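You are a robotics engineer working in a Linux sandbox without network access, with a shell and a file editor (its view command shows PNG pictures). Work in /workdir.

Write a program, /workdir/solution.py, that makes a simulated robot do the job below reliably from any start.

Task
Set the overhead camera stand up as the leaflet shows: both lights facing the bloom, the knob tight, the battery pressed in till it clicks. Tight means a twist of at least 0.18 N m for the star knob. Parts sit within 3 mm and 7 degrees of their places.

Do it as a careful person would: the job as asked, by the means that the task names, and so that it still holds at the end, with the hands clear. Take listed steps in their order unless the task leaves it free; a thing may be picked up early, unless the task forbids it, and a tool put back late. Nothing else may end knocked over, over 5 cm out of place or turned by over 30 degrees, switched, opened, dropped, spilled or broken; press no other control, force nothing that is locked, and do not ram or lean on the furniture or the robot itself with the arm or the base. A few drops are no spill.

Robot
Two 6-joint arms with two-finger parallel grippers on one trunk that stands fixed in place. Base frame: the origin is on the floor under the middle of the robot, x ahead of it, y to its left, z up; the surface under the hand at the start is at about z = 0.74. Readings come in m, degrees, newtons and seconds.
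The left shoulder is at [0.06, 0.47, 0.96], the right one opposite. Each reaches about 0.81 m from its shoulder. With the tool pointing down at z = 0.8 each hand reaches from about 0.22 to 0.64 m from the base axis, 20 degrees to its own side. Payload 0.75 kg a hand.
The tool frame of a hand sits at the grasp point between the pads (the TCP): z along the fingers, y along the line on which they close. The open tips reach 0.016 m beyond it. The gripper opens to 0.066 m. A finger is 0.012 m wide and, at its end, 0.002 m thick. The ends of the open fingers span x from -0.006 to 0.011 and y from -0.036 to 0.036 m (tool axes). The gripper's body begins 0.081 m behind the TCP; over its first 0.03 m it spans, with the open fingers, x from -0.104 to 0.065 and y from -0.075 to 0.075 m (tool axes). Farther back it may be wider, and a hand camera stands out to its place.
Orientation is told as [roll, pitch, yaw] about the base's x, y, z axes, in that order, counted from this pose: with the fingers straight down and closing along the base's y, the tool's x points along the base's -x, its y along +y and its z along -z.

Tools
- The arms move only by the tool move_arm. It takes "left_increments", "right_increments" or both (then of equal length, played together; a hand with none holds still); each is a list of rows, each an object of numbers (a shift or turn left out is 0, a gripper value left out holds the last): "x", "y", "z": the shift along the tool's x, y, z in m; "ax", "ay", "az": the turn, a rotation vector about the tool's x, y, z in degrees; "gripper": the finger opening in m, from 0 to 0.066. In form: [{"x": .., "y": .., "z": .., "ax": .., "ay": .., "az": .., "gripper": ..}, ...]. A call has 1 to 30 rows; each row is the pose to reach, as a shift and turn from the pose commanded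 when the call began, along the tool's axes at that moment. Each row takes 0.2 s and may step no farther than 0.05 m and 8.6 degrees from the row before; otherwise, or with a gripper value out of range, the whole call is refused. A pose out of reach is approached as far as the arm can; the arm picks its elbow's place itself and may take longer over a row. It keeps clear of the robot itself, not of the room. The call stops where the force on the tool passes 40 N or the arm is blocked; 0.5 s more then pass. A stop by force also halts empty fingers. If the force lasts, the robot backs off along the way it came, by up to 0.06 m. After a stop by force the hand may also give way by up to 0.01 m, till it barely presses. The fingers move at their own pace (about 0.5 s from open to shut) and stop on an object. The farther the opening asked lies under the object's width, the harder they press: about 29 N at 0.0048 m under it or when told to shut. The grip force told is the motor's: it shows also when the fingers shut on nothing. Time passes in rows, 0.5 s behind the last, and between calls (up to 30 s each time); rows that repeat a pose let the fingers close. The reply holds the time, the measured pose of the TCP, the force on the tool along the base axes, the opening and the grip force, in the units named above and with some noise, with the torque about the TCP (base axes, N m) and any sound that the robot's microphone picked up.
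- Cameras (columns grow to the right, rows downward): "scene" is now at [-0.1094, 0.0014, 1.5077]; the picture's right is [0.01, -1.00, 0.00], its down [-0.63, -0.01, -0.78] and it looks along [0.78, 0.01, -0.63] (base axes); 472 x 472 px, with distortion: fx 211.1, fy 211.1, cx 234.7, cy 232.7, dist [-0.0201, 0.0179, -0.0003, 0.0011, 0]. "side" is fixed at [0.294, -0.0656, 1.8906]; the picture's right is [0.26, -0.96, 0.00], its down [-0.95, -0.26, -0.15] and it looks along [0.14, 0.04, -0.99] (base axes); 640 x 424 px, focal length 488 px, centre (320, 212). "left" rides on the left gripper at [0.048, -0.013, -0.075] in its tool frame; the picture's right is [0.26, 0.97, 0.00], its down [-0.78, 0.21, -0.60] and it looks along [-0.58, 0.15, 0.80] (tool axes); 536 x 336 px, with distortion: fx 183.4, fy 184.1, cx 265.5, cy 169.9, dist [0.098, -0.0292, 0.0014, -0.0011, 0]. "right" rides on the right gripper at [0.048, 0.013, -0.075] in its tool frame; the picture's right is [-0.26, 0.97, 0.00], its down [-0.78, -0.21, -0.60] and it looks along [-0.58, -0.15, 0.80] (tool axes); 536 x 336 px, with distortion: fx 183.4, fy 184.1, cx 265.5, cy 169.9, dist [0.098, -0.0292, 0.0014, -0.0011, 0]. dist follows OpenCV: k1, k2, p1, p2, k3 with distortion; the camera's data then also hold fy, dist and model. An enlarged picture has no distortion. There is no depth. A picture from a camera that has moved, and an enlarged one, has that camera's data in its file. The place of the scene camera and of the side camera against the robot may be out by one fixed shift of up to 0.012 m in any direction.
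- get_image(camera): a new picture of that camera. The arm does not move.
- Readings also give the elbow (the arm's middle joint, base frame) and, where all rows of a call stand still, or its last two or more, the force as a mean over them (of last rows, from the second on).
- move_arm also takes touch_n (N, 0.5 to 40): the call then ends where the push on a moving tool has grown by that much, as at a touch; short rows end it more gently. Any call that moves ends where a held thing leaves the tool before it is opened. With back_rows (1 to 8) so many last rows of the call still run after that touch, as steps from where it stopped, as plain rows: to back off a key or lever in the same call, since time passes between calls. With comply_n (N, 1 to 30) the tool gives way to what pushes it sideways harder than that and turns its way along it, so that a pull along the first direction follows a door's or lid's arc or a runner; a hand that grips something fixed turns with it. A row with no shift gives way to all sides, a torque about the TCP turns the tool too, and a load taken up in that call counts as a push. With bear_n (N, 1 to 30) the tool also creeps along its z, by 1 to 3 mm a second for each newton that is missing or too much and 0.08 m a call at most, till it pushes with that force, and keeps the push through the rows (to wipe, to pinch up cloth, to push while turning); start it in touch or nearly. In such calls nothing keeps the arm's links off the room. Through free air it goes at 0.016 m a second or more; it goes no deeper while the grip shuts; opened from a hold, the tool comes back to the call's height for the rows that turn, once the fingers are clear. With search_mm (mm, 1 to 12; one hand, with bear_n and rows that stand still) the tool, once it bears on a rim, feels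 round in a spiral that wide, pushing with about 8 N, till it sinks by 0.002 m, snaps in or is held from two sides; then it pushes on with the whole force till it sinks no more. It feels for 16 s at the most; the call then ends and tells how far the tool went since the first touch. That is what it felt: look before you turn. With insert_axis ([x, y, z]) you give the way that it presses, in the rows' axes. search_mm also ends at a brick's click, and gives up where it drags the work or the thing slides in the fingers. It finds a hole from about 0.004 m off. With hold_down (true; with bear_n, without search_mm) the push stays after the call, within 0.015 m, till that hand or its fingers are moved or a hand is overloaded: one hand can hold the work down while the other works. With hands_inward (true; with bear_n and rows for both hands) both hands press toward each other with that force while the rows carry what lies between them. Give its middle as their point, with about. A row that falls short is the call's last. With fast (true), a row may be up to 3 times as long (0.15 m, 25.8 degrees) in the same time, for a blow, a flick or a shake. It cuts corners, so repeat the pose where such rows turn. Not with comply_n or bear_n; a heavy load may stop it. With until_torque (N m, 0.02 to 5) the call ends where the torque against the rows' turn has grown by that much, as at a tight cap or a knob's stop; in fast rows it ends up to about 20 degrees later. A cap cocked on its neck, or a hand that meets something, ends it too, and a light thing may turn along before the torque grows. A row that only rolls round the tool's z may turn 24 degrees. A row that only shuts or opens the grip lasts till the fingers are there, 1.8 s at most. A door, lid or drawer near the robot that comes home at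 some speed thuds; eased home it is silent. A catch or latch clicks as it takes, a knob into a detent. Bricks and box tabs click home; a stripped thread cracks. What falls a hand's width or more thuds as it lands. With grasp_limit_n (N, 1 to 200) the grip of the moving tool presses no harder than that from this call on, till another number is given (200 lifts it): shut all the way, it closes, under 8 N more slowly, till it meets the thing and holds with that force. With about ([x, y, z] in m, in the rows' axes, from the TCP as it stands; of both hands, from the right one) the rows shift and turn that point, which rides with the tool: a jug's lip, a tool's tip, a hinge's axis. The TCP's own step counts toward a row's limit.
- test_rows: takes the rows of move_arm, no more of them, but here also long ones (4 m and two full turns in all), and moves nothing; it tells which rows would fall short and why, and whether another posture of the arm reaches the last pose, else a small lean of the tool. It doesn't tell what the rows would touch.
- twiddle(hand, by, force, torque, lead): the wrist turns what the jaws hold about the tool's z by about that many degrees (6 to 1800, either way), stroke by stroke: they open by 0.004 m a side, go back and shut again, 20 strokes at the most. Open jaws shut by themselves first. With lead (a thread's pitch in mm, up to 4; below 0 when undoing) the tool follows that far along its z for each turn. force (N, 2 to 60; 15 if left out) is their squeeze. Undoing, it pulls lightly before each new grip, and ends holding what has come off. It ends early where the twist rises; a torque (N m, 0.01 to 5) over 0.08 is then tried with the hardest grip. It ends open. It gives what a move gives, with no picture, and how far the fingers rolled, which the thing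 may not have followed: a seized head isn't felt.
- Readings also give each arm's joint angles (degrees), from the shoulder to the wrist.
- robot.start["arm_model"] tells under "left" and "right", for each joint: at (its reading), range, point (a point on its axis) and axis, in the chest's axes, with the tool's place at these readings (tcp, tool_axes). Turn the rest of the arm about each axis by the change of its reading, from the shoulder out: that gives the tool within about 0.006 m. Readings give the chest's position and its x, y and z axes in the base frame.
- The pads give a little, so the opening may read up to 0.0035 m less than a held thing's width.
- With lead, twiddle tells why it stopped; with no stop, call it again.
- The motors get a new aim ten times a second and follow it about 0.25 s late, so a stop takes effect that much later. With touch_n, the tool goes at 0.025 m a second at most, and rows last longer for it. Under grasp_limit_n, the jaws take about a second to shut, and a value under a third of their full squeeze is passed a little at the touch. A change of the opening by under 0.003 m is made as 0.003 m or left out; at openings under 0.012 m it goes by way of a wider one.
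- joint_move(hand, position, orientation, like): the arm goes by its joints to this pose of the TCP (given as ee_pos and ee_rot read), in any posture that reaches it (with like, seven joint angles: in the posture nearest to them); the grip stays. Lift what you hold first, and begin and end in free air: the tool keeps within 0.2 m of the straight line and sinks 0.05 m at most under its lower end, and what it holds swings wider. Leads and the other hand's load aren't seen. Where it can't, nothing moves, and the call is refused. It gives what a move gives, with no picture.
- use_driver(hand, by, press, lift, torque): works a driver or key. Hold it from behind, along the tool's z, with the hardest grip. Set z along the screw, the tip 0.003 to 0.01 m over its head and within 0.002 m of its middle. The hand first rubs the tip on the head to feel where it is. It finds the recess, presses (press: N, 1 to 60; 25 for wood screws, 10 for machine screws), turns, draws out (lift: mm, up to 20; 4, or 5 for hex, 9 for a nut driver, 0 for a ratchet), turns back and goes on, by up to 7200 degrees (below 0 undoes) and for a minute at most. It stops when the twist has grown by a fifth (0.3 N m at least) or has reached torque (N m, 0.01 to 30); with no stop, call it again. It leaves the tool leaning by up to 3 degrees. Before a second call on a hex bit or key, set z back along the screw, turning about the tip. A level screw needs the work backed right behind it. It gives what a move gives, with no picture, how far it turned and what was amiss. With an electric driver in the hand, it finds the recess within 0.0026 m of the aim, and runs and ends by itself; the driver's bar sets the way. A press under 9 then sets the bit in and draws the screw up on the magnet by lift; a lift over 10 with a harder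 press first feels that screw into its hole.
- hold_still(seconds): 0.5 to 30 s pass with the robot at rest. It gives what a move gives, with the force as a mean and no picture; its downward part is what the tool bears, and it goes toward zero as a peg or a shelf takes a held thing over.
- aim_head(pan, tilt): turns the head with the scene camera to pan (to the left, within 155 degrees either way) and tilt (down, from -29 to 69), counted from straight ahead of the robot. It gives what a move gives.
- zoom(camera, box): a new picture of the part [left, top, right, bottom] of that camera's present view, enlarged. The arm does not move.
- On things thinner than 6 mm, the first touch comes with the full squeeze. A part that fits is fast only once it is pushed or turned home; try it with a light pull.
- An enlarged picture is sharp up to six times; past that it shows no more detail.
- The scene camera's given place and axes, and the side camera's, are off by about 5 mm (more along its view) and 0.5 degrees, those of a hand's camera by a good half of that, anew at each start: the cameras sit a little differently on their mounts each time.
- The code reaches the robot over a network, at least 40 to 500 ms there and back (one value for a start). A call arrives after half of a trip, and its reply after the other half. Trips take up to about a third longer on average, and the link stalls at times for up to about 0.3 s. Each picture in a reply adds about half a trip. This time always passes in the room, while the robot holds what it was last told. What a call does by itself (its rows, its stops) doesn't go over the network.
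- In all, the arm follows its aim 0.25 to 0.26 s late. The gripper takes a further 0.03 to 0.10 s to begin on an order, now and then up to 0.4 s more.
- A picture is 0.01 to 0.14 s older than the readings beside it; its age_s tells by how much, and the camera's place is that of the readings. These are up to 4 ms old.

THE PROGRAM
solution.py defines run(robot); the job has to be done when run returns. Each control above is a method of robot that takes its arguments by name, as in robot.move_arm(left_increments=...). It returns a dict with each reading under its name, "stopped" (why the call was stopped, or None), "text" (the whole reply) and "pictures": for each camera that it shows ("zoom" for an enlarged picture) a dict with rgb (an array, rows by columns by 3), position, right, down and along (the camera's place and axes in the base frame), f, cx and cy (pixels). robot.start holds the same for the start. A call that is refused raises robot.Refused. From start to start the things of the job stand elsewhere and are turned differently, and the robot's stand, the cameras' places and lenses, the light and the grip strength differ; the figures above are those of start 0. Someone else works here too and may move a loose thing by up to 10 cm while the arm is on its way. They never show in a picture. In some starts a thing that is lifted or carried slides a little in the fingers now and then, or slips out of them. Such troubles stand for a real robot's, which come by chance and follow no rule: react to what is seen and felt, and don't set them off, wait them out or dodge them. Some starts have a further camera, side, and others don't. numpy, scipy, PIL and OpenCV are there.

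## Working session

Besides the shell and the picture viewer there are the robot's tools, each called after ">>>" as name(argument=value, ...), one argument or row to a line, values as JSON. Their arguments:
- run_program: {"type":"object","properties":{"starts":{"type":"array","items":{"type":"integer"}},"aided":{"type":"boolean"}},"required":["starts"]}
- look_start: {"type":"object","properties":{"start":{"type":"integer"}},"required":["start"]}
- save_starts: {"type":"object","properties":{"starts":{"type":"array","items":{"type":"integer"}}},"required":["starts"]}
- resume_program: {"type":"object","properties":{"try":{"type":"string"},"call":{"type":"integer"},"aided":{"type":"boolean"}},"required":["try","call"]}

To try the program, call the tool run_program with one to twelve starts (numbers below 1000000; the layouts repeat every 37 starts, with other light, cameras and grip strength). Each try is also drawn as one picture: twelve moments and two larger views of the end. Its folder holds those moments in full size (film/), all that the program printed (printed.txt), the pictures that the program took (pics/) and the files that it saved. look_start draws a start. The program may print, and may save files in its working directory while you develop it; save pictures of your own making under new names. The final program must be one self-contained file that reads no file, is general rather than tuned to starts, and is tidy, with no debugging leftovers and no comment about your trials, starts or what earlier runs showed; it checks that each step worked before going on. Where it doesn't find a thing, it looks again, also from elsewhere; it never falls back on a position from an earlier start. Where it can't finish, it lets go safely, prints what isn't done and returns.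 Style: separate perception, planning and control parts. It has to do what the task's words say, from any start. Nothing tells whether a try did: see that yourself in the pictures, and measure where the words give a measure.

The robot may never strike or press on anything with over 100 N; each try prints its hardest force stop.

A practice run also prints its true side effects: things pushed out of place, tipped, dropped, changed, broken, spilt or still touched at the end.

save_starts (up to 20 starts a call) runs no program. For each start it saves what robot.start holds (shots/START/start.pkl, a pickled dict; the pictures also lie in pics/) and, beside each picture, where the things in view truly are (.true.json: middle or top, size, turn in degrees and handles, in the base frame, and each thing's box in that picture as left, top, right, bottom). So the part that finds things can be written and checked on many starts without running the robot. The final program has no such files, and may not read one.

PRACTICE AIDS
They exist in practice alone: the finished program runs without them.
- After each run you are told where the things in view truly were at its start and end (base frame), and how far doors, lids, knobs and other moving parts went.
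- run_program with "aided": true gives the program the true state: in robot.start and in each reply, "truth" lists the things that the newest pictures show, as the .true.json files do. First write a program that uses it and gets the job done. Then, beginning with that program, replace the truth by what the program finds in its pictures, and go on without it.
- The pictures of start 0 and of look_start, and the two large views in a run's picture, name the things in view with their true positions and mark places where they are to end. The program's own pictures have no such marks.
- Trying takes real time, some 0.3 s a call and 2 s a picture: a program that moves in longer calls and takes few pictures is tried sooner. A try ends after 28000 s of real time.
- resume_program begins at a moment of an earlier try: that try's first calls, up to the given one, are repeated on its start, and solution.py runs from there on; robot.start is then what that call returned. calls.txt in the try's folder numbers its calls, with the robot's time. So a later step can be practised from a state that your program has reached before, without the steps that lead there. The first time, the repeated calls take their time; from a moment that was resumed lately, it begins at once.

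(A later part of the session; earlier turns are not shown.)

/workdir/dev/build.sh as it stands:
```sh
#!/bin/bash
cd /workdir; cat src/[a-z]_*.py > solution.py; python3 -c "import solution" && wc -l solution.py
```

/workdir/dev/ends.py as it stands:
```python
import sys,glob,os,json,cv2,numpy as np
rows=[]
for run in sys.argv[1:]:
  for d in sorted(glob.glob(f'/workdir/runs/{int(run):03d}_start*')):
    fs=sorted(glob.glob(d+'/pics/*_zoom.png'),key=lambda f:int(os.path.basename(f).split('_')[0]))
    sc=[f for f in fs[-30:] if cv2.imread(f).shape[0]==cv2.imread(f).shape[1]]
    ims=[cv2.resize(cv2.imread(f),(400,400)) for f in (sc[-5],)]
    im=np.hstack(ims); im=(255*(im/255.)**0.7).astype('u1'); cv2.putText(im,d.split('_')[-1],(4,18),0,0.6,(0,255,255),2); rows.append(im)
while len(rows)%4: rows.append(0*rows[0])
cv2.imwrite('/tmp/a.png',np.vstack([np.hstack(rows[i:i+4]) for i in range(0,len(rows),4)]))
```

```bash
cd /workdir && bash dev/build.sh && cp solution.py dev/final_v8.py && wc -l solution.py && python3 -c "import ast;ast.parse(open('solution.py').read())" && python3 dev/unused.py; cat /tmp/fin/u6.py | head -60
```

```text
3033 solution.py
3033 solution.py
longest 138 0
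['"""What is known of a sort of part. Its z runs up from its foot as it sits in the finished stand."""', '"""The poses on a way that rises a little, runs level, and comes down at the end of a shift."""', 'scatter, so two joints do the aiming, with a run-up from above, and then the shoulder alone does the', '"""Places the column by the loose boom, which shows far better: it runs from its socket through the ']
import numpy as np
D={
393:"360 -9 762 -18;347 -46 760 177;347 -46 781 -1;437 -77 799 162;257 -17 799 -18;380 52 837 -108;370 26 914 -19;397 105 923 -116;344 -48 920 -19;362 2 930 48;379 51 925 -130;344 -48 942 162",
394:"360 12 762 -26;342 -23 760 148;342 -23 781 -27;427 -66 799 154;257 19 799 -27;388 70 837 -117;375 44 914 -28;414 118 923 116;340 -25 919 153;364 22 930 -162;388 68 926 42;340 -26 942 154",
395:"369 -10 762 -5;366 -50 760 -33;366 -50 781 80;460 -59 799 175;271 -42 799 -5;375 54 837 -5;372 26 914 -5;380 109 922 63;366 -52 920 175;370 1 931 0;375 53 925 5;366 -52 943 175",
396:"369 -4 762 -15;359 -43 760 -128;359 -43 781 -166;449 -68 799 165;267 -19 799 -16;386 58 837 -17;377 32 914 -18;403 111 922 -71;353 -42 920 -18;369 8 931 64;385 58 925 -128;353 -42 943 162",
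397:"369 -11 762 -8;363 -50 760 -44;363 -50 781 102;457 -64 799 172;269 -38 799 -7;377 53 837 -98;373 25 914 -8;385 108 922 -60;362 -52 920 -8;369 0 931 168;377 52 925 62;362 -52 943 172",
398:"354 27 762 -22;339 -9 760 172;338 -9 781 -45;426 -46 799 158;250 26 799 -21;377 87 837 -112;367 61 914 -22;399 138 923 -134;338 -11 920 -23;357 38 930 90;377 86 925 -12;338 -11 942 157",
399:"343 -23 762 -3;341 -62 760 -161;341 -62 781 24;436 -68 799 177;246 -58 799 -2;346 42 837 -93;345 14 914 -3;349 97 922 -115;340 -63 920 -3;343 -11 931 73;346 41 925 -103;340 -63 943 177",
400:"390 -11 761 -1;389 -51 759 -102;389 -50 780 -47;483 -53 799 179;293 -48 797 -1;390 54 836 -91;388 26 913 -2;391 110 921 22;384 -52 919 -2;387 1 930 63;389 53 924 59;384 -52 942 -1",
401:"361 -16 762 -11;353 -55 760 -35;353 -55 781 0;446 -74 799 169;260 -36 799 -12;374 47 837 -101;368 19 914 -12;384 100 923 -115;352 -56 919 -12;362 -6 930 38;373 46 925 57;352 -57 942 169",
402:"371 -2 762 -9;365 -41 760 10;365 -41 781 -23;459 -56 799 171;271 -27 799 -9;381 62 837 171;376 34 914 -9;390 116 923 -15;363 -43 920 169;372 9 930 88;380 61 925 -58;363 -43 942 169",
403:"397 5 761 2;398 -35 759 -59;397 -35 780 -58;493 -32 799 -179;303 -38 797 1;395 70 836 -88;394 42 913 1;392 125 921 24;396 -37 919 -179;395 16 930 76;394 69 924 -48;396 -37 942 -178",
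404:"368 -9 762 -9;362 -48 760 -154;362 -48 781 20;455 -64 799 171;268 -33 799 -9;379 54 837 -10;374 27 914 -10;388 110 922 10;361 -49 920 -10;370 3 931 84;379 54 925 -59;361 -49 943 170",
405:"361 -30 762 3;363 -70 760 102;362 -70 781 -21;458 -65 799 -177;268 -75 799 4;357 35 837 3;359 7 914 3;355 91 922 -15;361 -71 920 2;359 -18 931 108;357 34 925 -169;361 -71 943 -177",
406:"368 -9 762 -8;362 -48 760 150;362 -48 781 -26;456 -62 799 172;269 -35 799 -8;378 55 837 -98;373 27 914 -9;386 110 922 -166;361 -50 920 -9;369 3 931 61;377 54 925 -57;361 -50 943 172",
407:"388 -14 761 2;389 -54 759 -64;389 -55 780 -52;484 -50 799 -178;294 -58 797 2;385 50 836 -88;385 22 913 2;382 106 921 102;388 -55 919 2;385 -3 929 -166;384 49 924 -47;388 -55 941 -178",
408:"393 7 761 -4;390 -33 759 168;390 -33 780 -28;485 -40 799 176;295 -27 797 -4;396 71 836 -93;393 44 913 -4;398 127 921 -119;389 -34 919 -3;391 19 930 162;395 71 924 -53;389 -34 942 176",
}
N='base plinth bloom lightF lightN column boom weight camera mic knob battery'.split()
P=dict(plinth='base',bloom='plinth',lightF='base',lightN='base',column='base',boom='column',weight='boom',camera='boom',mic='boom',knob='column',battery='camera')
NOM=dict(base=(0,0,0),plinth=(0,-40,-2),bloom=(0,-40,19),lightF=(95,-40,37),lightN=(-95,-40,37),column=(0,65,75),boom=(0,37.5,152),weight=(0,121,160),camera=(0,-40,159),mic=(0,13,169),knob=(0,65,163),battery=(0,-40,182))
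def rot(a): a=np.radians(a); return np.array([[np.cos(a),np.sin(a),0],[-np.sin(a),np.cos(a),0],[0,0,1]])
for s,t in D.items():
    v=dict(zip(N,[np.array(x.split(),float) for x in t.split(';')])); R={};B={};Y={}
    for n,p in P.items():
        ref=v['boom'][3] if p in('boom','camera') else v['base'][3]
        R[n]=np.linalg.norm(rot(ref)@(v[n][:3]-v[p][:3])-np.subtract(NOM[n],NOM[p]))
        B[n]=np.linalg.norm(rot(v['base'][3])@(v[n][:3]-v['base'][:3])-NOM[n])
        if n in('lightF','lightN','column','boom','camera','battery'): Y[n]=abs((v[n][3]-v['base'][3]+45)%90-45)
    face=[(v[n][3]-v['base'][3]-a+180)%360-180 for n,a in(('lightF',180),('lightN',0))]
    f=lambda d:'%s %.1f'%max(d.items(),key=lambda e:e[1])
    print(s,'| on its carrier:',f(R),'| from base:',f(B),'| yaw:',f(Y),'| lights',face,'| battery',v['battery'][2]-v['camera'][2],'| base z',v['base'][2])
```

>>> run_program(
  starts=[413,417,418,419,420,421,422,423,424,425,426,427],
)

```text
start 413: the program ran to its end; ended at 1734 s after 937 calls; force stops 0; side effects: none; picture: runs/088_start413/film.png
truly, at the start (base frame, m): camera stand base middle [0.554, 0.052, 0.762], turned 102.0 degrees; turntable plinth middle [0.364, 0.359, 0.768], turned -85.0 degrees; sample bloom middle [0.356, 0.444, 0.769], turned -85.0 degrees; mini panel light middle [0.609, -0.381, 0.748], turned 174.0 degrees; mini panel light middle [0.335, -0.164, 0.766], turned 110.0 degrees; square column middle [0.54, 0.41, 0.845], turned -85.0 degrees; boom arm middle [0.374, 0.573, 0.768], turned 119.0 degrees; counterweight middle [0.632, 0.344, 0.757], turned -91.0 degrees; cube camera middle [0.306, -0.29, 0.763], turned 16.0 degrees; microphone middle [0.43, -0.376, 0.75], turned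 82.0 degrees; star knob middle [0.493, 0.344, 0.771], turned 64.0 degrees; camera battery middle [0.304, -0.356, 0.747], turned 125.0 degrees; stand parts board middle [0.457, 0.443, 0.764], turned -85.0 degrees; camera gear board middle [0.467, -0.225, 0.753], turned -88.0 degrees
truly, at the end (base frame, m): camera stand base middle [0.373, 0.0, 0.762], turned -13.0 degrees; turntable plinth middle [0.364, -0.038, 0.76], turned 104.0 degrees; sample bloom middle [0.364, -0.038, 0.781], turned -36.0 degrees; mini panel light middle [0.456, -0.06, 0.799], turned 168.0 degrees; mini panel light middle [0.271, -0.019, 0.799], turned -13.0 degrees; square column middle [0.387, 0.063, 0.837], turned -102.0 degrees; boom arm middle [0.381, 0.036, 0.914], turned -12.0 degrees; counterweight middle [0.399, 0.118, 0.922], turned -109.0 degrees; cube camera middle [0.365, -0.04, 0.92], turned -13.0 degrees; microphone middle [0.375, 0.012, 0.931], turned 87.0 degrees; star knob middle [0.386, 0.063, 0.925], turned 126.0 degrees; camera battery middle [0.365, -0.04, 0.943], turned -13.0 degrees
Setback: the base is not where it was.
The stand is set up.

start 417: the program ran to its end; ended at 1770 s after 964 calls; force stops 0; side effects: none; picture: runs/088_start417/film.png
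truly, at the start (base frame, m): camera stand base middle [0.527, -0.025, 0.762], turned -17.0 degrees; turntable plinth middle [0.358, 0.274, 0.768], turned -87.0 degrees; sample bloom middle [0.354, 0.359, 0.769], turned -87.0 degrees; mini panel light middle [0.432, -0.241, 0.766], turned -68.0 degrees; mini panel light middle [0.559, -0.466, 0.748], turned 27.0 degrees; square column middle [0.536, 0.318, 0.845], turned -87.0 degrees; boom arm middle [0.383, 0.496, 0.762], turned -87.0 degrees; counterweight middle [0.611, 0.328, 0.759], turned -5.0 degrees; cube camera middle [0.297, -0.32, 0.758], turned -38.0 degrees; microphone middle [0.504, -0.473, 0.754], turned -82.0 degrees; star knob middle [0.412, 0.349, 0.771], turned 67.0 degrees; camera battery middle [0.356, -0.421, 0.765], turned 146.0 degrees; camera gear board middle [0.473, -0.311, 0.753], turned -85.0 degrees; camera stand leaflet middle [0.801, -0.306, 0.873], turned -90.0 degrees
truly, at the end (base frame, m): camera stand base middle [0.373, -0.003, 0.762], turned -9.0 degrees; turntable plinth middle [0.366, -0.042, 0.76], turned -28.0 degrees; sample bloom middle [0.365, -0.041, 0.781], turned -22.0 degrees; mini panel light middle [0.46, -0.058, 0.799], turned 171.0 degrees; mini panel light middle [0.272, -0.027, 0.799], turned -9.0 degrees; square column middle [0.383, 0.061, 0.837], turned -9.0 degrees; boom arm middle [0.379, 0.034, 0.914], turned -10.0 degrees; counterweight middle [0.393, 0.117, 0.922], turned -59.0 degrees; cube camera middle [0.364, -0.043, 0.921], turned 170.0 degrees; microphone middle [0.374, 0.01, 0.931], turned 87.0 degrees; star knob middle [0.383, 0.061, 0.925], turned 122.0 degrees; camera battery middle [0.364, -0.043, 0.943], turned 171.0 degrees
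The stand is set up.

start 418: the program ran to its end; ended at 1648 s after 905 calls; force stops 0; side effects: none; picture: runs/088_start418/film.png
truly, at the start (base frame, m): camera stand base middle [0.461, 0.03, 0.762], turned -60.0 degrees; turntable plinth middle [0.305, 0.265, 0.768], turned -90.0 degrees; sample bloom middle [0.305, 0.35, 0.769], turned -90.0 degrees; mini panel light middle [0.494, -0.225, 0.791], turned -91.0 degrees; mini panel light middle [0.275, -0.101, 0.748], turned 164.0 degrees; square column middle [0.485, 0.3, 0.845], turned -90.0 degrees; boom arm middle [0.402, 0.42, 0.772], turned -90.0 degrees; counterweight middle [0.384, 0.489, 0.75], turned 15.0 degrees; cube camera middle [0.291, -0.427, 0.764], turned -118.0 degrees; microphone middle [0.531, -0.426, 0.77], turned -128.0 degrees; star knob middle [0.491, 0.236, 0.771], turned -94.0 degrees; camera battery middle [0.308, -0.228, 0.765], turned -108.0 degrees; camera gear board middle [0.423, -0.284, 0.753], turned -91.0 degrees; stand parts board middle [0.405, 0.34, 0.764], turned -90.0 degrees; camera stand leaflet middle [0.774, -0.278, 0.873], turned -92.0 degrees
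truly, at the end (base frame, m): camera stand base middle [0.352, -0.015, 0.762], turned -8.0 degrees; turntable plinth middle [0.346, -0.055, 0.76], turned 27.0 degrees; sample bloom middle [0.346, -0.055, 0.781], turned -13.0 degrees; mini panel light middle [0.44, -0.068, 0.799], turned 172.0 degrees; mini panel light middle [0.252, -0.043, 0.799], turned -7.0 degrees; square column middle [0.361, 0.048, 0.837], turned -8.0 degrees; boom arm middle [0.356, 0.02, 0.914], turned -9.0 degrees; counterweight middle [0.369, 0.102, 0.923], turned -103.0 degrees; cube camera middle [0.344, -0.057, 0.919], turned -9.0 degrees; microphone middle [0.352, -0.005, 0.93], turned 3.0 degrees; star knob middle [0.36, 0.047, 0.925], turned -59.0 degrees; camera battery middle [0.344, -0.057, 0.942], turned 171.0 degrees
The stand is set up.

start 419: the program ran to its end; ended at 2069 s after 972 calls; force stops 0; side effects: none; picture: runs/088_start419/film.png
truly, at the start (base frame, m): camera stand base middle [0.476, -0.019, 0.762], turned 100.0 degrees; turntable plinth middle [0.358, 0.239, 0.768], turned -81.0 degrees; sample bloom middle [0.345, 0.323, 0.769], turned -81.0 degrees; mini panel light middle [0.529, -0.564, 0.748], turned -56.0 degrees; mini panel light middle [0.559, -0.548, 0.757], turned 76.0 degrees; square column middle [0.53, 0.301, 0.845], turned -81.0 degrees; boom arm middle [0.388, 0.458, 0.768], turned -99.0 degrees; counterweight middle [0.418, 0.292, 0.768], turned 87.0 degrees; cube camera middle [0.313, -0.493, 0.763], turned 85.0 degrees; microphone middle [0.413, -0.5, 0.75], turned 142.0 degrees; star knob middle [0.559, 0.242, 0.771], turned 148.0 degrees; camera battery middle [0.346, -0.277, 0.765], turned -153.0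 degrees; camera gear board middle [0.455, -0.35, 0.753], turned -90.0 degrees; stand parts board middle [0.445, 0.328, 0.764], turned -81.0 degrees; camera stand leaflet middle [0.782, -0.314, 0.873], turned -100.0 degrees; blue linen napkin middle [0.63, -0.612, 0.759], its own corners [[0.612, -0.613, 0.741], [0.556, -0.669, 0.741], [0.652, -0.642, 0.786], [0.743, -0.587, 0.741]], 15% lying open
truly, at the end (base frame, m): camera stand base middle [0.363, -0.012, 0.762], turned -10.0 degrees; turntable plinth middle [0.355, -0.051, 0.76], turned -151.0 degrees; sample bloom middle [0.355, -0.051, 0.781], turned -7.0 degrees; mini panel light middle [0.449, -0.069, 0.799], turned 170.0 degrees; mini panel light middle [0.262, -0.035, 0.799], turned -11.0 degrees; square column middle [0.374, 0.051, 0.837], turned -10.0 degrees; boom arm middle [0.369, 0.023, 0.914], turned -10.0 degrees; counterweight middle [0.383, 0.106, 0.922], turned 57.0 degrees; cube camera middle [0.355, -0.053, 0.92], turned -10.0 degrees; microphone middle [0.364, -0.001, 0.931], turned 75.0 degrees; star knob middle [0.374, 0.05, 0.925], turned -178.0 degrees; camera battery middle [0.355, -0.053, 0.943], turned 170.0 degrees
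Setback: the light is not where it was.
Setback: the light is not where it was.
The stand is set up.

start 420: the program ran to its end; ended at 1836 s after 1041 calls; force stops 0; side effects: none; picture: runs/088_start420/film.png
truly, at the start (base frame, m): camera stand base middle [0.523, -0.087, 0.762], turned 108.0 degrees; turntable plinth middle [0.401, 0.236, 0.768], turned -84.0 degrees; sample bloom middle [0.392, 0.32, 0.769], turned -84.0 degrees; mini panel light middle [0.575, -0.34, 0.791], turned -90.0 degrees; mini panel light middle [0.579, -0.57, 0.748], turned 5.0 degrees; square column middle [0.576, 0.288, 0.845], turned -84.0 degrees; boom arm middle [0.441, 0.454, 0.768], turned -65.0 degrees; counterweight middle [0.471, 0.29, 0.768], turned 133.0 degrees; cube camera middle [0.475, -0.567, 0.763], turned -6.0 degrees; microphone middle [0.355, -0.473, 0.75], turned -179.0 degrees; star knob middle [0.685, 0.382, 0.753], turned 168.0 degrees; camera battery middle [0.479, -0.504, 0.765], turned -51.0 degrees; camera gear board middle [0.505, -0.4, 0.753], turned -90.0 degrees; stand parts board middle [0.493, 0.32, 0.764], turned -84.0 degrees
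truly, at the end (base frame, m): camera stand base middle [0.389, -0.001, 0.762], turned -10.0 degrees; turntable plinth middle [0.382, -0.041, 0.76], turned -165.0 degrees; sample bloom middle [0.382, -0.041, 0.781], turned -48.0 degrees; mini panel light middle [0.475, -0.057, 0.799], turned 170.0 degrees; mini panel light middle [0.288, -0.024, 0.799], turned -10.0 degrees; square column middle [0.4, 0.062, 0.837], turned -10.0 degrees; boom arm middle [0.395, 0.035, 0.914], turned -10.0 degrees; counterweight middle [0.409, 0.118, 0.922], turned 131.0 degrees; cube camera middle [0.38, -0.041, 0.92], turned -10.0 degrees; microphone middle [0.39, 0.011, 0.931], turned 71.0 degrees; star knob middle [0.4, 0.062, 0.925], turned -120.0 degrees; camera battery middle [0.38, -0.041, 0.943], turned 170.0 degrees
Setback: the fingers did not close on the knob as they should.
The stand is set up.

start 421: the program ran to its end; ended at 1595 s after 818 calls; force stops 0; side effects: none; picture: runs/088_start421/film.png
truly, at the start (base frame, m): camera stand base middle [0.517, -0.066, 0.762], turned 8.0 degrees; turntable plinth middle [0.403, 0.235, 0.768], turned -86.0 degrees; sample bloom middle [0.397, 0.32, 0.769], turned -86.0 degrees; mini panel light middle [0.622, -0.329, 0.791], turned -90.0 degrees; mini panel light middle [0.614, -0.561, 0.748], turned 122.0 degrees; square column middle [0.58, 0.284, 0.845], turned -86.0 degrees; boom arm middle [0.421, 0.44, 0.77], turned -76.0 degrees; counterweight middle [0.666, 0.288, 0.757], turned -82.0 degrees; cube camera middle [0.502, -0.544, 0.763], turned 143.0 degrees; microphone middle [0.412, -0.515, 0.75], turned -151.0 degrees; star knob middle [0.552, 0.217, 0.771], turned -25.0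 degrees; camera battery middle [0.582, -0.446, 0.765], turned 25.0 degrees; stand parts board middle [0.497, 0.318, 0.764], turned -86.0 degrees
truly, at the end (base frame, m): camera stand base middle [0.396, -0.004, 0.761], turned -3.0 degrees; turntable plinth middle [0.393, -0.044, 0.759], turned -35.0 degrees; sample bloom middle [0.393, -0.044, 0.78], turned -174.0 degrees; mini panel light middle [0.488, -0.048, 0.799], turned 177.0 degrees; mini panel light middle [0.299, -0.039, 0.797], turned -3.0 degrees; square column middle [0.398, 0.06, 0.836], turned -3.0 degrees; boom arm middle [0.396, 0.033, 0.913], turned -3.0 degrees; counterweight middle [0.4, 0.117, 0.921], turned -26.0 degrees; cube camera middle [0.393, -0.044, 0.919], turned 177.0 degrees; microphone middle [0.394, 0.008, 0.93], turned 45.0 degrees; star knob middle [0.397, 0.06, 0.924], turned 67.0 degrees; camera battery middle [0.392, -0.044, 0.942], turned 177.0 degrees
The stand is set up.

start 422: the program ran to its end; ended at 1996 s after 947 calls; force stops 0; side effects: none; picture: runs/088_start422/film.png
truly, at the start (base frame, m): camera stand base middle [0.443, 0.092, 0.762], turned 155.0 degrees; turntable plinth middle [0.305, 0.315, 0.768], turned -90.0 degrees; sample bloom middle [0.305, 0.4, 0.769], turned -90.0 degrees; mini panel light middle [0.488, -0.143, 0.791], turned -84.0 degrees; mini panel light middle [0.466, -0.388, 0.748], turned 0.0 degrees; square column middle [0.485, 0.35, 0.845], turned -90.0 degrees; boom arm middle [0.402, 0.47, 0.772], turned -90.0 degrees; counterweight middle [0.38, 0.315, 0.768], turned -90.0 degrees; cube camera middle [0.317, -0.396, 0.763], turned -139.0 degrees; microphone middle [0.47, -0.347, 0.751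], turned -64.0 degrees; star knob middle [0.535, 0.284, 0.771], turned -110.0 degrees; camera battery middle [0.348, -0.136, 0.765], turned -116.0 degrees; camera gear board middle [0.424, -0.21, 0.753], turned -84.0 degrees; stand parts board middle [0.405, 0.39, 0.764], turned -90.0 degrees
truly, at the end (base frame, m): camera stand base middle [0.357, 0.034, 0.762], turned -28.0 degrees; turntable plinth middle [0.338, -0.001, 0.76], turned 152.0 degrees; sample bloom middle [0.338, 0.0, 0.781], turned -44.0 degrees; mini panel light middle [0.422, -0.046, 0.799], turned 152.0 degrees; mini panel light middle [0.255, 0.043, 0.799], turned -28.0 degrees; square column middle [0.388, 0.091, 0.837], turned -118.0 degrees; boom arm middle [0.375, 0.067, 0.914], turned -28.0 degrees; counterweight middle [0.414, 0.141, 0.922], turned -103.0 degrees; cube camera middle [0.338, -0.001, 0.921], turned -28.0 degrees; microphone middle [0.363, 0.045, 0.931], turned 31.0 degrees; star knob middle [0.388, 0.091, 0.925], turned -19.0 degrees; camera battery middle [0.338, -0.001, 0.943], turned -29.0 degrees; stand parts board middle [0.405, 0.39, 0.764], turned -90.0 degrees
The stand is set up.

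start 423: the program ran to its end; ended at 1533 s after 814 calls; force stops 0; side effects: none; picture: runs/088_start423/film.png
truly, at the start (base frame, m): camera stand base middle [0.55, 0.086, 0.762], turned -92.0 degrees; turntable plinth middle [0.348, 0.377, 0.768], turned -96.0 degrees; sample bloom middle [0.358, 0.462, 0.769], turned -96.0 degrees; mini panel light middle [0.551, -0.184, 0.791], turned -93.0 degrees; mini panel light middle [0.481, -0.403, 0.748], turned -93.0 degrees; square column middle [0.531, 0.392, 0.845], turned -96.0 degrees; boom arm middle [0.463, 0.52, 0.772], turned -96.0 degrees; counterweight middle [0.423, 0.369, 0.768], turned -96.0 degrees; cube camera middle [0.306, -0.228, 0.763], turned 6.0 degrees; microphone middle [0.383, -0.412, 0.75], turned 38.0 degrees; star knob middle [0.506, 0.33, 0.771], turned 32.0 degrees; camera battery middle [0.38, -0.304, 0.765], turned 12.0 degrees; stand parts board middle [0.456, 0.441, 0.764], turned -96.0 degrees; camera gear board middle [0.478, -0.24, 0.753], turned -93.0 degrees
truly, at the end (base frame, m): camera stand base middle [0.361, -0.014, 0.762], turned 1.0 degrees; turntable plinth middle [0.361, -0.053, 0.76], turned 84.0 degrees; sample bloom middle [0.361, -0.053, 0.781], turned 61.0 degrees; mini panel light middle [0.456, -0.052, 0.799], turned -179.0 degrees; mini panel light middle [0.266, -0.056, 0.799], turned 1.0 degrees; square column middle [0.36, 0.051, 0.837], turned 2.0 degrees; boom arm middle [0.36, 0.023, 0.914], turned 1.0 degrees; counterweight middle [0.359, 0.107, 0.922], turned -139.0 degrees; cube camera middle [0.36, -0.055, 0.92], turned 1.0 degrees; microphone middle [0.36, -0.002, 0.931], turned -166.0 degrees; star knob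 middle [0.36, 0.051, 0.925], turned 73.0 degrees; camera battery middle [0.36, -0.055, 0.943], turned -179.0 degrees
The stand is set up.

start 424: the program ran to its end; ended at 2054 s after 979 calls; force stops 0; side effects: none; picture: runs/088_start424/film.png
truly, at the start (base frame, m): camera stand base middle [0.567, -0.044, 0.762], turned -167.0 degrees; turntable plinth middle [0.408, 0.222, 0.768], turned -85.0 degrees; sample bloom middle [0.401, 0.307, 0.769], turned -85.0 degrees; mini panel light middle [0.613, -0.248, 0.791], turned -87.0 degrees; mini panel light middle [0.376, -0.425, 0.748], turned 85.0 degrees; square column middle [0.585, 0.272, 0.845], turned -85.0 degrees; boom arm middle [0.426, 0.453, 0.767], turned 141.0 degrees; counterweight middle [0.525, 0.199, 0.768], turned 84.0 degrees; cube camera middle [0.481, -0.509, 0.763], turned -11.0 degrees; microphone middle [0.614, -0.496, 0.75], turned -61.0 degrees; star knob middle [0.498, 0.327, 0.771], turned -47.0 degrees; camera battery middle [0.52, -0.259, 0.765], turned 99.0 degrees; camera gear board middle [0.546, -0.312, 0.753], turned -87.0 degrees; stand parts board middle [0.501, 0.305, 0.764], turned -85.0 degrees
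truly, at the end (base frame, m): camera stand base middle [0.391, -0.004, 0.761], turned -3.0 degrees; turntable plinth middle [0.388, -0.043, 0.759], turned -70.0 degrees; sample bloom middle [0.388, -0.043, 0.78], turned -67.0 degrees; mini panel light middle [0.483, -0.049, 0.799], turned 177.0 degrees; mini panel light middle [0.294, -0.038, 0.797], turned -3.0 degrees; square column middle [0.393, 0.061, 0.836], turned -93.0 degrees; boom arm middle [0.391, 0.033, 0.913], turned -3.0 degrees; counterweight middle [0.395, 0.116, 0.921], turned 66.0 degrees; cube camera middle [0.387, -0.044, 0.919], turned -3.0 degrees; microphone middle [0.389, 0.009, 0.93], turned 68.0 degrees; star knob middle [0.392, 0.06, 0.924], turned 7.0 degrees; camera battery middle [0.387, -0.044, 0.942], turned 177.0 degrees
Setback: the battery is not where it was.
The stand is set up.

start 425: the program ran to its end; ended at 2069 s after 1006 calls; force stops 0; side effects: none; picture: runs/088_start425/film.png
truly, at the start (base frame, m): camera stand base middle [0.442, 0.006, 0.762], turned -102.0 degrees; turntable plinth middle [0.303, 0.228, 0.768], turned -88.0 degrees; sample bloom middle [0.3, 0.313, 0.769], turned -88.0 degrees; mini panel light middle [0.484, -0.452, 0.748], turned -151.0 degrees; mini panel light middle [0.217, -0.208, 0.787], turned -134.0 degrees; square column middle [0.482, 0.269, 0.845], turned -88.0 degrees; boom arm middle [0.395, 0.386, 0.772], turned -88.0 degrees; counterweight middle [0.378, 0.231, 0.768], turned -88.0 degrees; cube camera middle [0.37, -0.278, 0.767], turned -80.0 degrees; microphone middle [0.381, -0.403, 0.777], turned -80.0 degrees; star knob middle [0.403, 0.29, 0.771], turned -72.0 degrees; camera battery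 middle [0.333, -0.5, 0.747], turned -85.0 degrees; camera gear board middle [0.443, -0.321, 0.753], turned -80.0 degrees; stand parts board middle [0.4, 0.306, 0.764], turned -88.0 degrees
truly, at the end (base frame, m): camera stand base middle [0.354, -0.012, 0.762], turned -14.0 degrees; turntable plinth middle [0.344, -0.051, 0.76], turned 164.0 degrees; sample bloom middle [0.344, -0.051, 0.781], turned 7.0 degrees; mini panel light middle [0.253, -0.028, 0.799], turned -14.0 degrees; mini panel light middle [0.437, -0.074, 0.799], turned 166.0 degrees; square column middle [0.37, 0.051, 0.837], turned -14.0 degrees; boom arm middle [0.363, 0.024, 0.914], turned -14.0 degrees; counterweight middle [0.384, 0.105, 0.922], turned -99.0 degrees; cube camera middle [0.343, -0.051, 0.921], turned -15.0 degrees; microphone middle [0.356, 0.0, 0.931], turned -137.0 degrees; star knob middle [0.37, 0.05, 0.925], turned -4.0 degrees; camera battery middle [0.343, -0.051, 0.943], turned 166.0 degrees
Setback: the right arm finds no free way.
The stand is set up.

start 426: the program ran to its end; ended at 1734 s after 968 calls; force stops 0; side effects: none; picture: runs/088_start426/film.png
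truly, at the start (base frame, m): camera stand base middle [0.471, 0.102, 0.762], turned 18.0 degrees; turntable plinth middle [0.355, 0.315, 0.768], turned -90.0 degrees; sample bloom middle [0.355, 0.4, 0.769], turned -90.0 degrees; mini panel light middle [0.548, -0.147, 0.791], turned -89.0 degrees; mini panel light middle [0.48, -0.4, 0.748], turned -48.0 degrees; square column middle [0.535, 0.35, 0.845], turned -90.0 degrees; boom arm middle [0.452, 0.47, 0.772], turned -90.0 degrees; counterweight middle [0.478, 0.535, 0.75], turned -81.0 degrees; cube camera middle [0.306, -0.164, 0.763], turned 84.0 degrees; microphone middle [0.365, -0.42, 0.75], turned -165.0 degrees; star knob middle [0.413, 0.537, 0.753], turned 57.0 degrees; camera battery middle [0.388, -0.231, 0.765], turned 45.0 degrees; camera gear board middle [0.479, -0.208, 0.753], turned -89.0 degrees; stand parts board middle [0.455, 0.39, 0.764], turned -90.0 degrees
truly, at the end (base frame, m): camera stand base middle [0.376, 0.005, 0.762], turned -14.0 degrees; turntable plinth middle [0.366, -0.033, 0.76], turned 8.0 degrees; sample bloom middle [0.366, -0.033, 0.781], turned -33.0 degrees; mini panel light middle [0.459, -0.057, 0.799], turned 167.0 degrees; mini panel light middle [0.274, -0.011, 0.799], turned -14.0 degrees; square column middle [0.392, 0.068, 0.837], turned -13.0 degrees; boom arm middle [0.385, 0.041, 0.914], turned -14.0 degrees; counterweight middle [0.405, 0.123, 0.922], turned 159.0 degrees; cube camera middle [0.366, -0.034, 0.921], turned 166.0 degrees; microphone middle [0.378, 0.017, 0.931], turned 60.0 degrees; star knob middle [0.392, 0.068, 0.925], turned 57.0 degrees; camera battery middle [0.366, -0.034, 0.943], turned 166.0 degrees
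Setback: a move of the left arm was refused.
Setback: the left arm stopped in row 3 (left hand): the held thing left the tool; the commanded pose is now the measured one.
The stand is set up.

start 427: the program ran to its end; ended at 1693 s after 825 calls; force stops 0; side effects: none; picture: runs/088_start427/film.png
truly, at the start (base frame, m): camera stand base middle [0.54, -0.001, 0.762], turned 34.0 degrees; turntable plinth middle [0.402, 0.28, 0.768], turned -94.0 degrees; sample bloom middle [0.409, 0.365, 0.769], turned -94.0 degrees; mini panel light middle [0.479, -0.409, 0.766], turned 88.0 degrees; mini panel light middle [0.395, -0.232, 0.772], turned 136.0 degrees; square column middle [0.584, 0.301, 0.845], turned -94.0 degrees; boom arm middle [0.477, 0.478, 0.77], turned -120.0 degrees; counterweight middle [0.674, 0.315, 0.757], turned -89.0 degrees; cube camera middle [0.565, -0.427, 0.765], turned -22.0 degrees; microphone middle [0.356, -0.335, 0.75], turned -176.0 degrees; star knob middle [0.498, 0.244, 0.771], turned -40.0 degrees; camera battery middle [0.45, -0.304, 0.765], turned -111.0 degrees; camera gear board middle [0.521, -0.296, 0.753], turned -91.0 degrees
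truly, at the end (base frame, m): camera stand base middle [0.394, -0.001, 0.761], turned -5.0 degrees; turntable plinth middle [0.391, -0.04, 0.759], turned 173.0 degrees; sample bloom middle [0.391, -0.04, 0.78], turned 145.0 degrees; mini panel light middle [0.296, -0.033, 0.797], turned -4.0 degrees; mini panel light middle [0.485, -0.049, 0.799], turned 175.0 degrees; square column middle [0.399, 0.063, 0.836], turned -5.0 degrees; boom arm middle [0.395, 0.036, 0.913], turned -6.0 degrees; counterweight middle [0.403, 0.118, 0.921], turned 19.0 degrees; cube camera middle [0.386, -0.042, 0.919], turned -6.0 degrees; microphone middle [0.392, 0.011, 0.93], turned 89.0 degrees; star knob middle [0.398, 0.063, 0.924], turned 7.0 degrees; camera battery middle [0.386, -0.042, 0.942], turned 175.0 degrees
Setback: the bloom is not in its place.
The stand is set up.
```

```bash
cd /workdir && cmp solution.py dev/final_v8.py && echo same && python3 - <<'EOF'
import re
src=open('/tmp/fin/u6.py').read()
new='''D={
413:"373 0 762 -13;364 -38 760 104;364 -38 781 -36;456 -60 799 168;271 -19 799 -13;387 63 837 -102;381 36 914 -12;399 118 922 -109;365 -40 920 -13;375 12 931 87;386 63 925 126;365 -40 943 -13",
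417:"373 -3 762 -9;366 -42 760 -28;365 -41 781 -22;460 -58 799 171;272 -27 799 -9;383 61 837 -9;379 34 914 -10;393 117 922 -59;364 -43 921 170;374 10 931 87;383 61 925 122;364 -43 943 171",
418:"352 -15 762 -8;346 -55 760 27;346 -55 781 -13;440 -68 799 172;252 -43 799 -7;361 48 837 -8;356 20 914 -9;369 102 923 -103;344 -57 919 -9;352 -5 930 3;360 47 925 -59;344 -57 942 171",
419:"363 -12 762 -10;355 -51 760 -151;355 -51 781 -7;449 -69 799 170;262 -35 799 -11;374 51 837 -10;369 23 914 -10;383 106 922 57;355 -53 920 -10;364 -1 931 75;374 50 925 -178;355 -53 943 170",
420:"389 -1 762 -10;382 -41 760 -165;382 -41 781 -48;475 -57 799 170;288 -24 799 -10;400 62 837 -10;395 35 914 -10;409 118 922 131;380 -41 920 -10;390 11 931 71;400 62 925 -120;380 -41 943 170",
421:"396 -4 761 -3;393 -44 759 -35;393 -44 780 -174;488 -48 799 177;299 -39 797 -3;398 60 836 -3;396 33 913 -3;400 117 921 -26;393 -44 919 177;394 8 930 45;397 60 924 67;392 -44 942 177",
422:"357 34 762 -28;338 -1 760 152;338 0 781 -44;422 -46 799 152;255 43 799 -28;388 91 837 -118;375 67 914 -28;414 141 922 -103;338 -1 921 -28;363 45 931 31;388 91 925 -19;338 -1 943 -29",
423:"361 -14 762 1;361 -53 760 84;361 -53 781 61;456 -52 799 -179;266 -56 799 1;360 51 837 2;360 23 914 1;359 107 922 -139;360 -55 920 1;360 -2 931 -166;360 51 925 73;360 -55 943 -179",
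424:"391 -4 761 -3;388 -43 759 -70;388 -43 780 -67;483 -49 799 177;294 -38 797 -3;393 61 836 -93;391 33 913 -3;395 116 921 66;387 -44 919 -3;389 9 930 68;392 60 924 7;387 -44 942 177",
425:"354 -12 762 -14;344 -51 760 164;344 -51 781 7;437 -74 799 166;253 -28 799 -14;370 51 837 -14;363 24 914 -14;384 105 922 -99;343 -51 921 -15;356 0 931 -137;370 50 925 -4;343 -51 943 166",
426:"376 5 762 -14;366 -33 760 8;366 -33 781 -33;459 -57 799 167;274 -11 799 -14;392 68 837 -13;385 41 914 -14;405 123 922 159;366 -34 921 166;378 17 931 60;392 68 925 57;366 -34 943 166",
427:"394 -1 761 -5;391 -40 759 173;391 -40 780 145;485 -49 799 175;296 -33 797 -4;399 63 836 -5;395 36 913 -6;403 118 921 19;386 -42 919 -6;392 11 930 89;398 63 924 7;386 -42 942 175",
}
'''
out=re.sub(r'D=\{.*?\n\}\n',new,src,flags=re.S)
open('/tmp/fin/u8.py','w').write(out)
EOF
python3 /tmp/fin/u8.py; python3 dev/ends.py 88; for s in 413 419 420 424 425 426 427; do echo == $s; cat runs/088_start$s/printed.txt | head -20; done; ls runs/088_start427
```

```text
same
413 | on its carrier: lightN 1.5 | from base: camera 1.7 | yaw: lightF 1.0 | lights [np.float64(1.0), np.float64(0.0)] | battery 23.0 | base z 762.0
417 | on its carrier: camera 1.7 | from base: battery 3.0 | yaw: boom 1.0 | lights [np.float64(0.0), np.float64(0.0)] | battery 22.0 | base z 762.0
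418 | on its carrier: camera 2.1 | from base: camera 4.0 | yaw: lightN 1.0 | lights [np.float64(0.0), np.float64(1.0)] | battery 23.0 | base z 762.0
419 | on its carrier: lightF 1.3 | from base: mic 2.2 | yaw: lightN 1.0 | lights [np.float64(0.0), np.float64(-1.0)] | battery 23.0 | base z 762.0
420 | on its carrier: camera 1.9 | from base: camera 2.4 | yaw: lightF 0.0 | lights [np.float64(0.0), np.float64(0.0)] | battery 23.0 | base z 762.0
421 | on its carrier: column 1.7 | from base: mic 2.9 | yaw: lightF 0.0 | lights [np.float64(0.0), np.float64(0.0)] | battery 23.0 | base z 761.0
422 | on its carrier: bloom 1.0 | from base: bloom 1.3 | yaw: battery 1.0 | lights [np.float64(0.0), np.float64(0.0)] | battery 22.0 | base z 762.0
423 | on its carrier: camera 1.8 | from base: camera 2.2 | yaw: column 1.0 | lights [np.float64(0.0), np.float64(0.0)] | battery 23.0 | base z 762.0
424 | on its carrier: knob 1.4 | from base: mic 2.7 | yaw: lightF 0.0 | lights [np.float64(0.0), np.float64(0.0)] | battery 23.0 | base z 761.0
425 | on its carrier: camera 1.3 | from base: battery 1.7 | yaw: camera 1.0 | lights [np.float64(0.0), np.float64(0.0)] | battery 22.0 | base z 762.0
426 | on its carrier: mic 1.1 | from base: mic 1.3 | yaw: lightF 1.0 | lights [np.float64(1.0), np.float64(0.0)] | battery 22.0 | base z 762.0
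427 | on its carrier: boom 1.7 | from base: camera 4.8 | yaw: lightN 1.0 | lights [np.float64(0.0), np.float64(1.0)] | battery 23.0 | base z 761.0
== 413
Setback: the base is not where it was.
The stand is set up.
== 419
Setback: the light is not where it was.
Setback: the light is not where it was.
The stand is set up.
== 420
Setback: the fingers did not close on the knob as they should.
The stand is set up.
== 424
Setback: the battery is not where it was.
The stand is set up.
== 425
Setback: the right arm finds no free way.
The stand is set up.
== 426
Setback: a move of the left arm was refused.
Setback: the left arm stopped in row 3 (left hand): the held thing left the tool; the commanded pose is now the measured one.
The stand is set up.
== 427
Setback: the bloom is not in its place.
The stand is set up.
calls.txt
film
film.png
pics
printed.txt
solution.py
```

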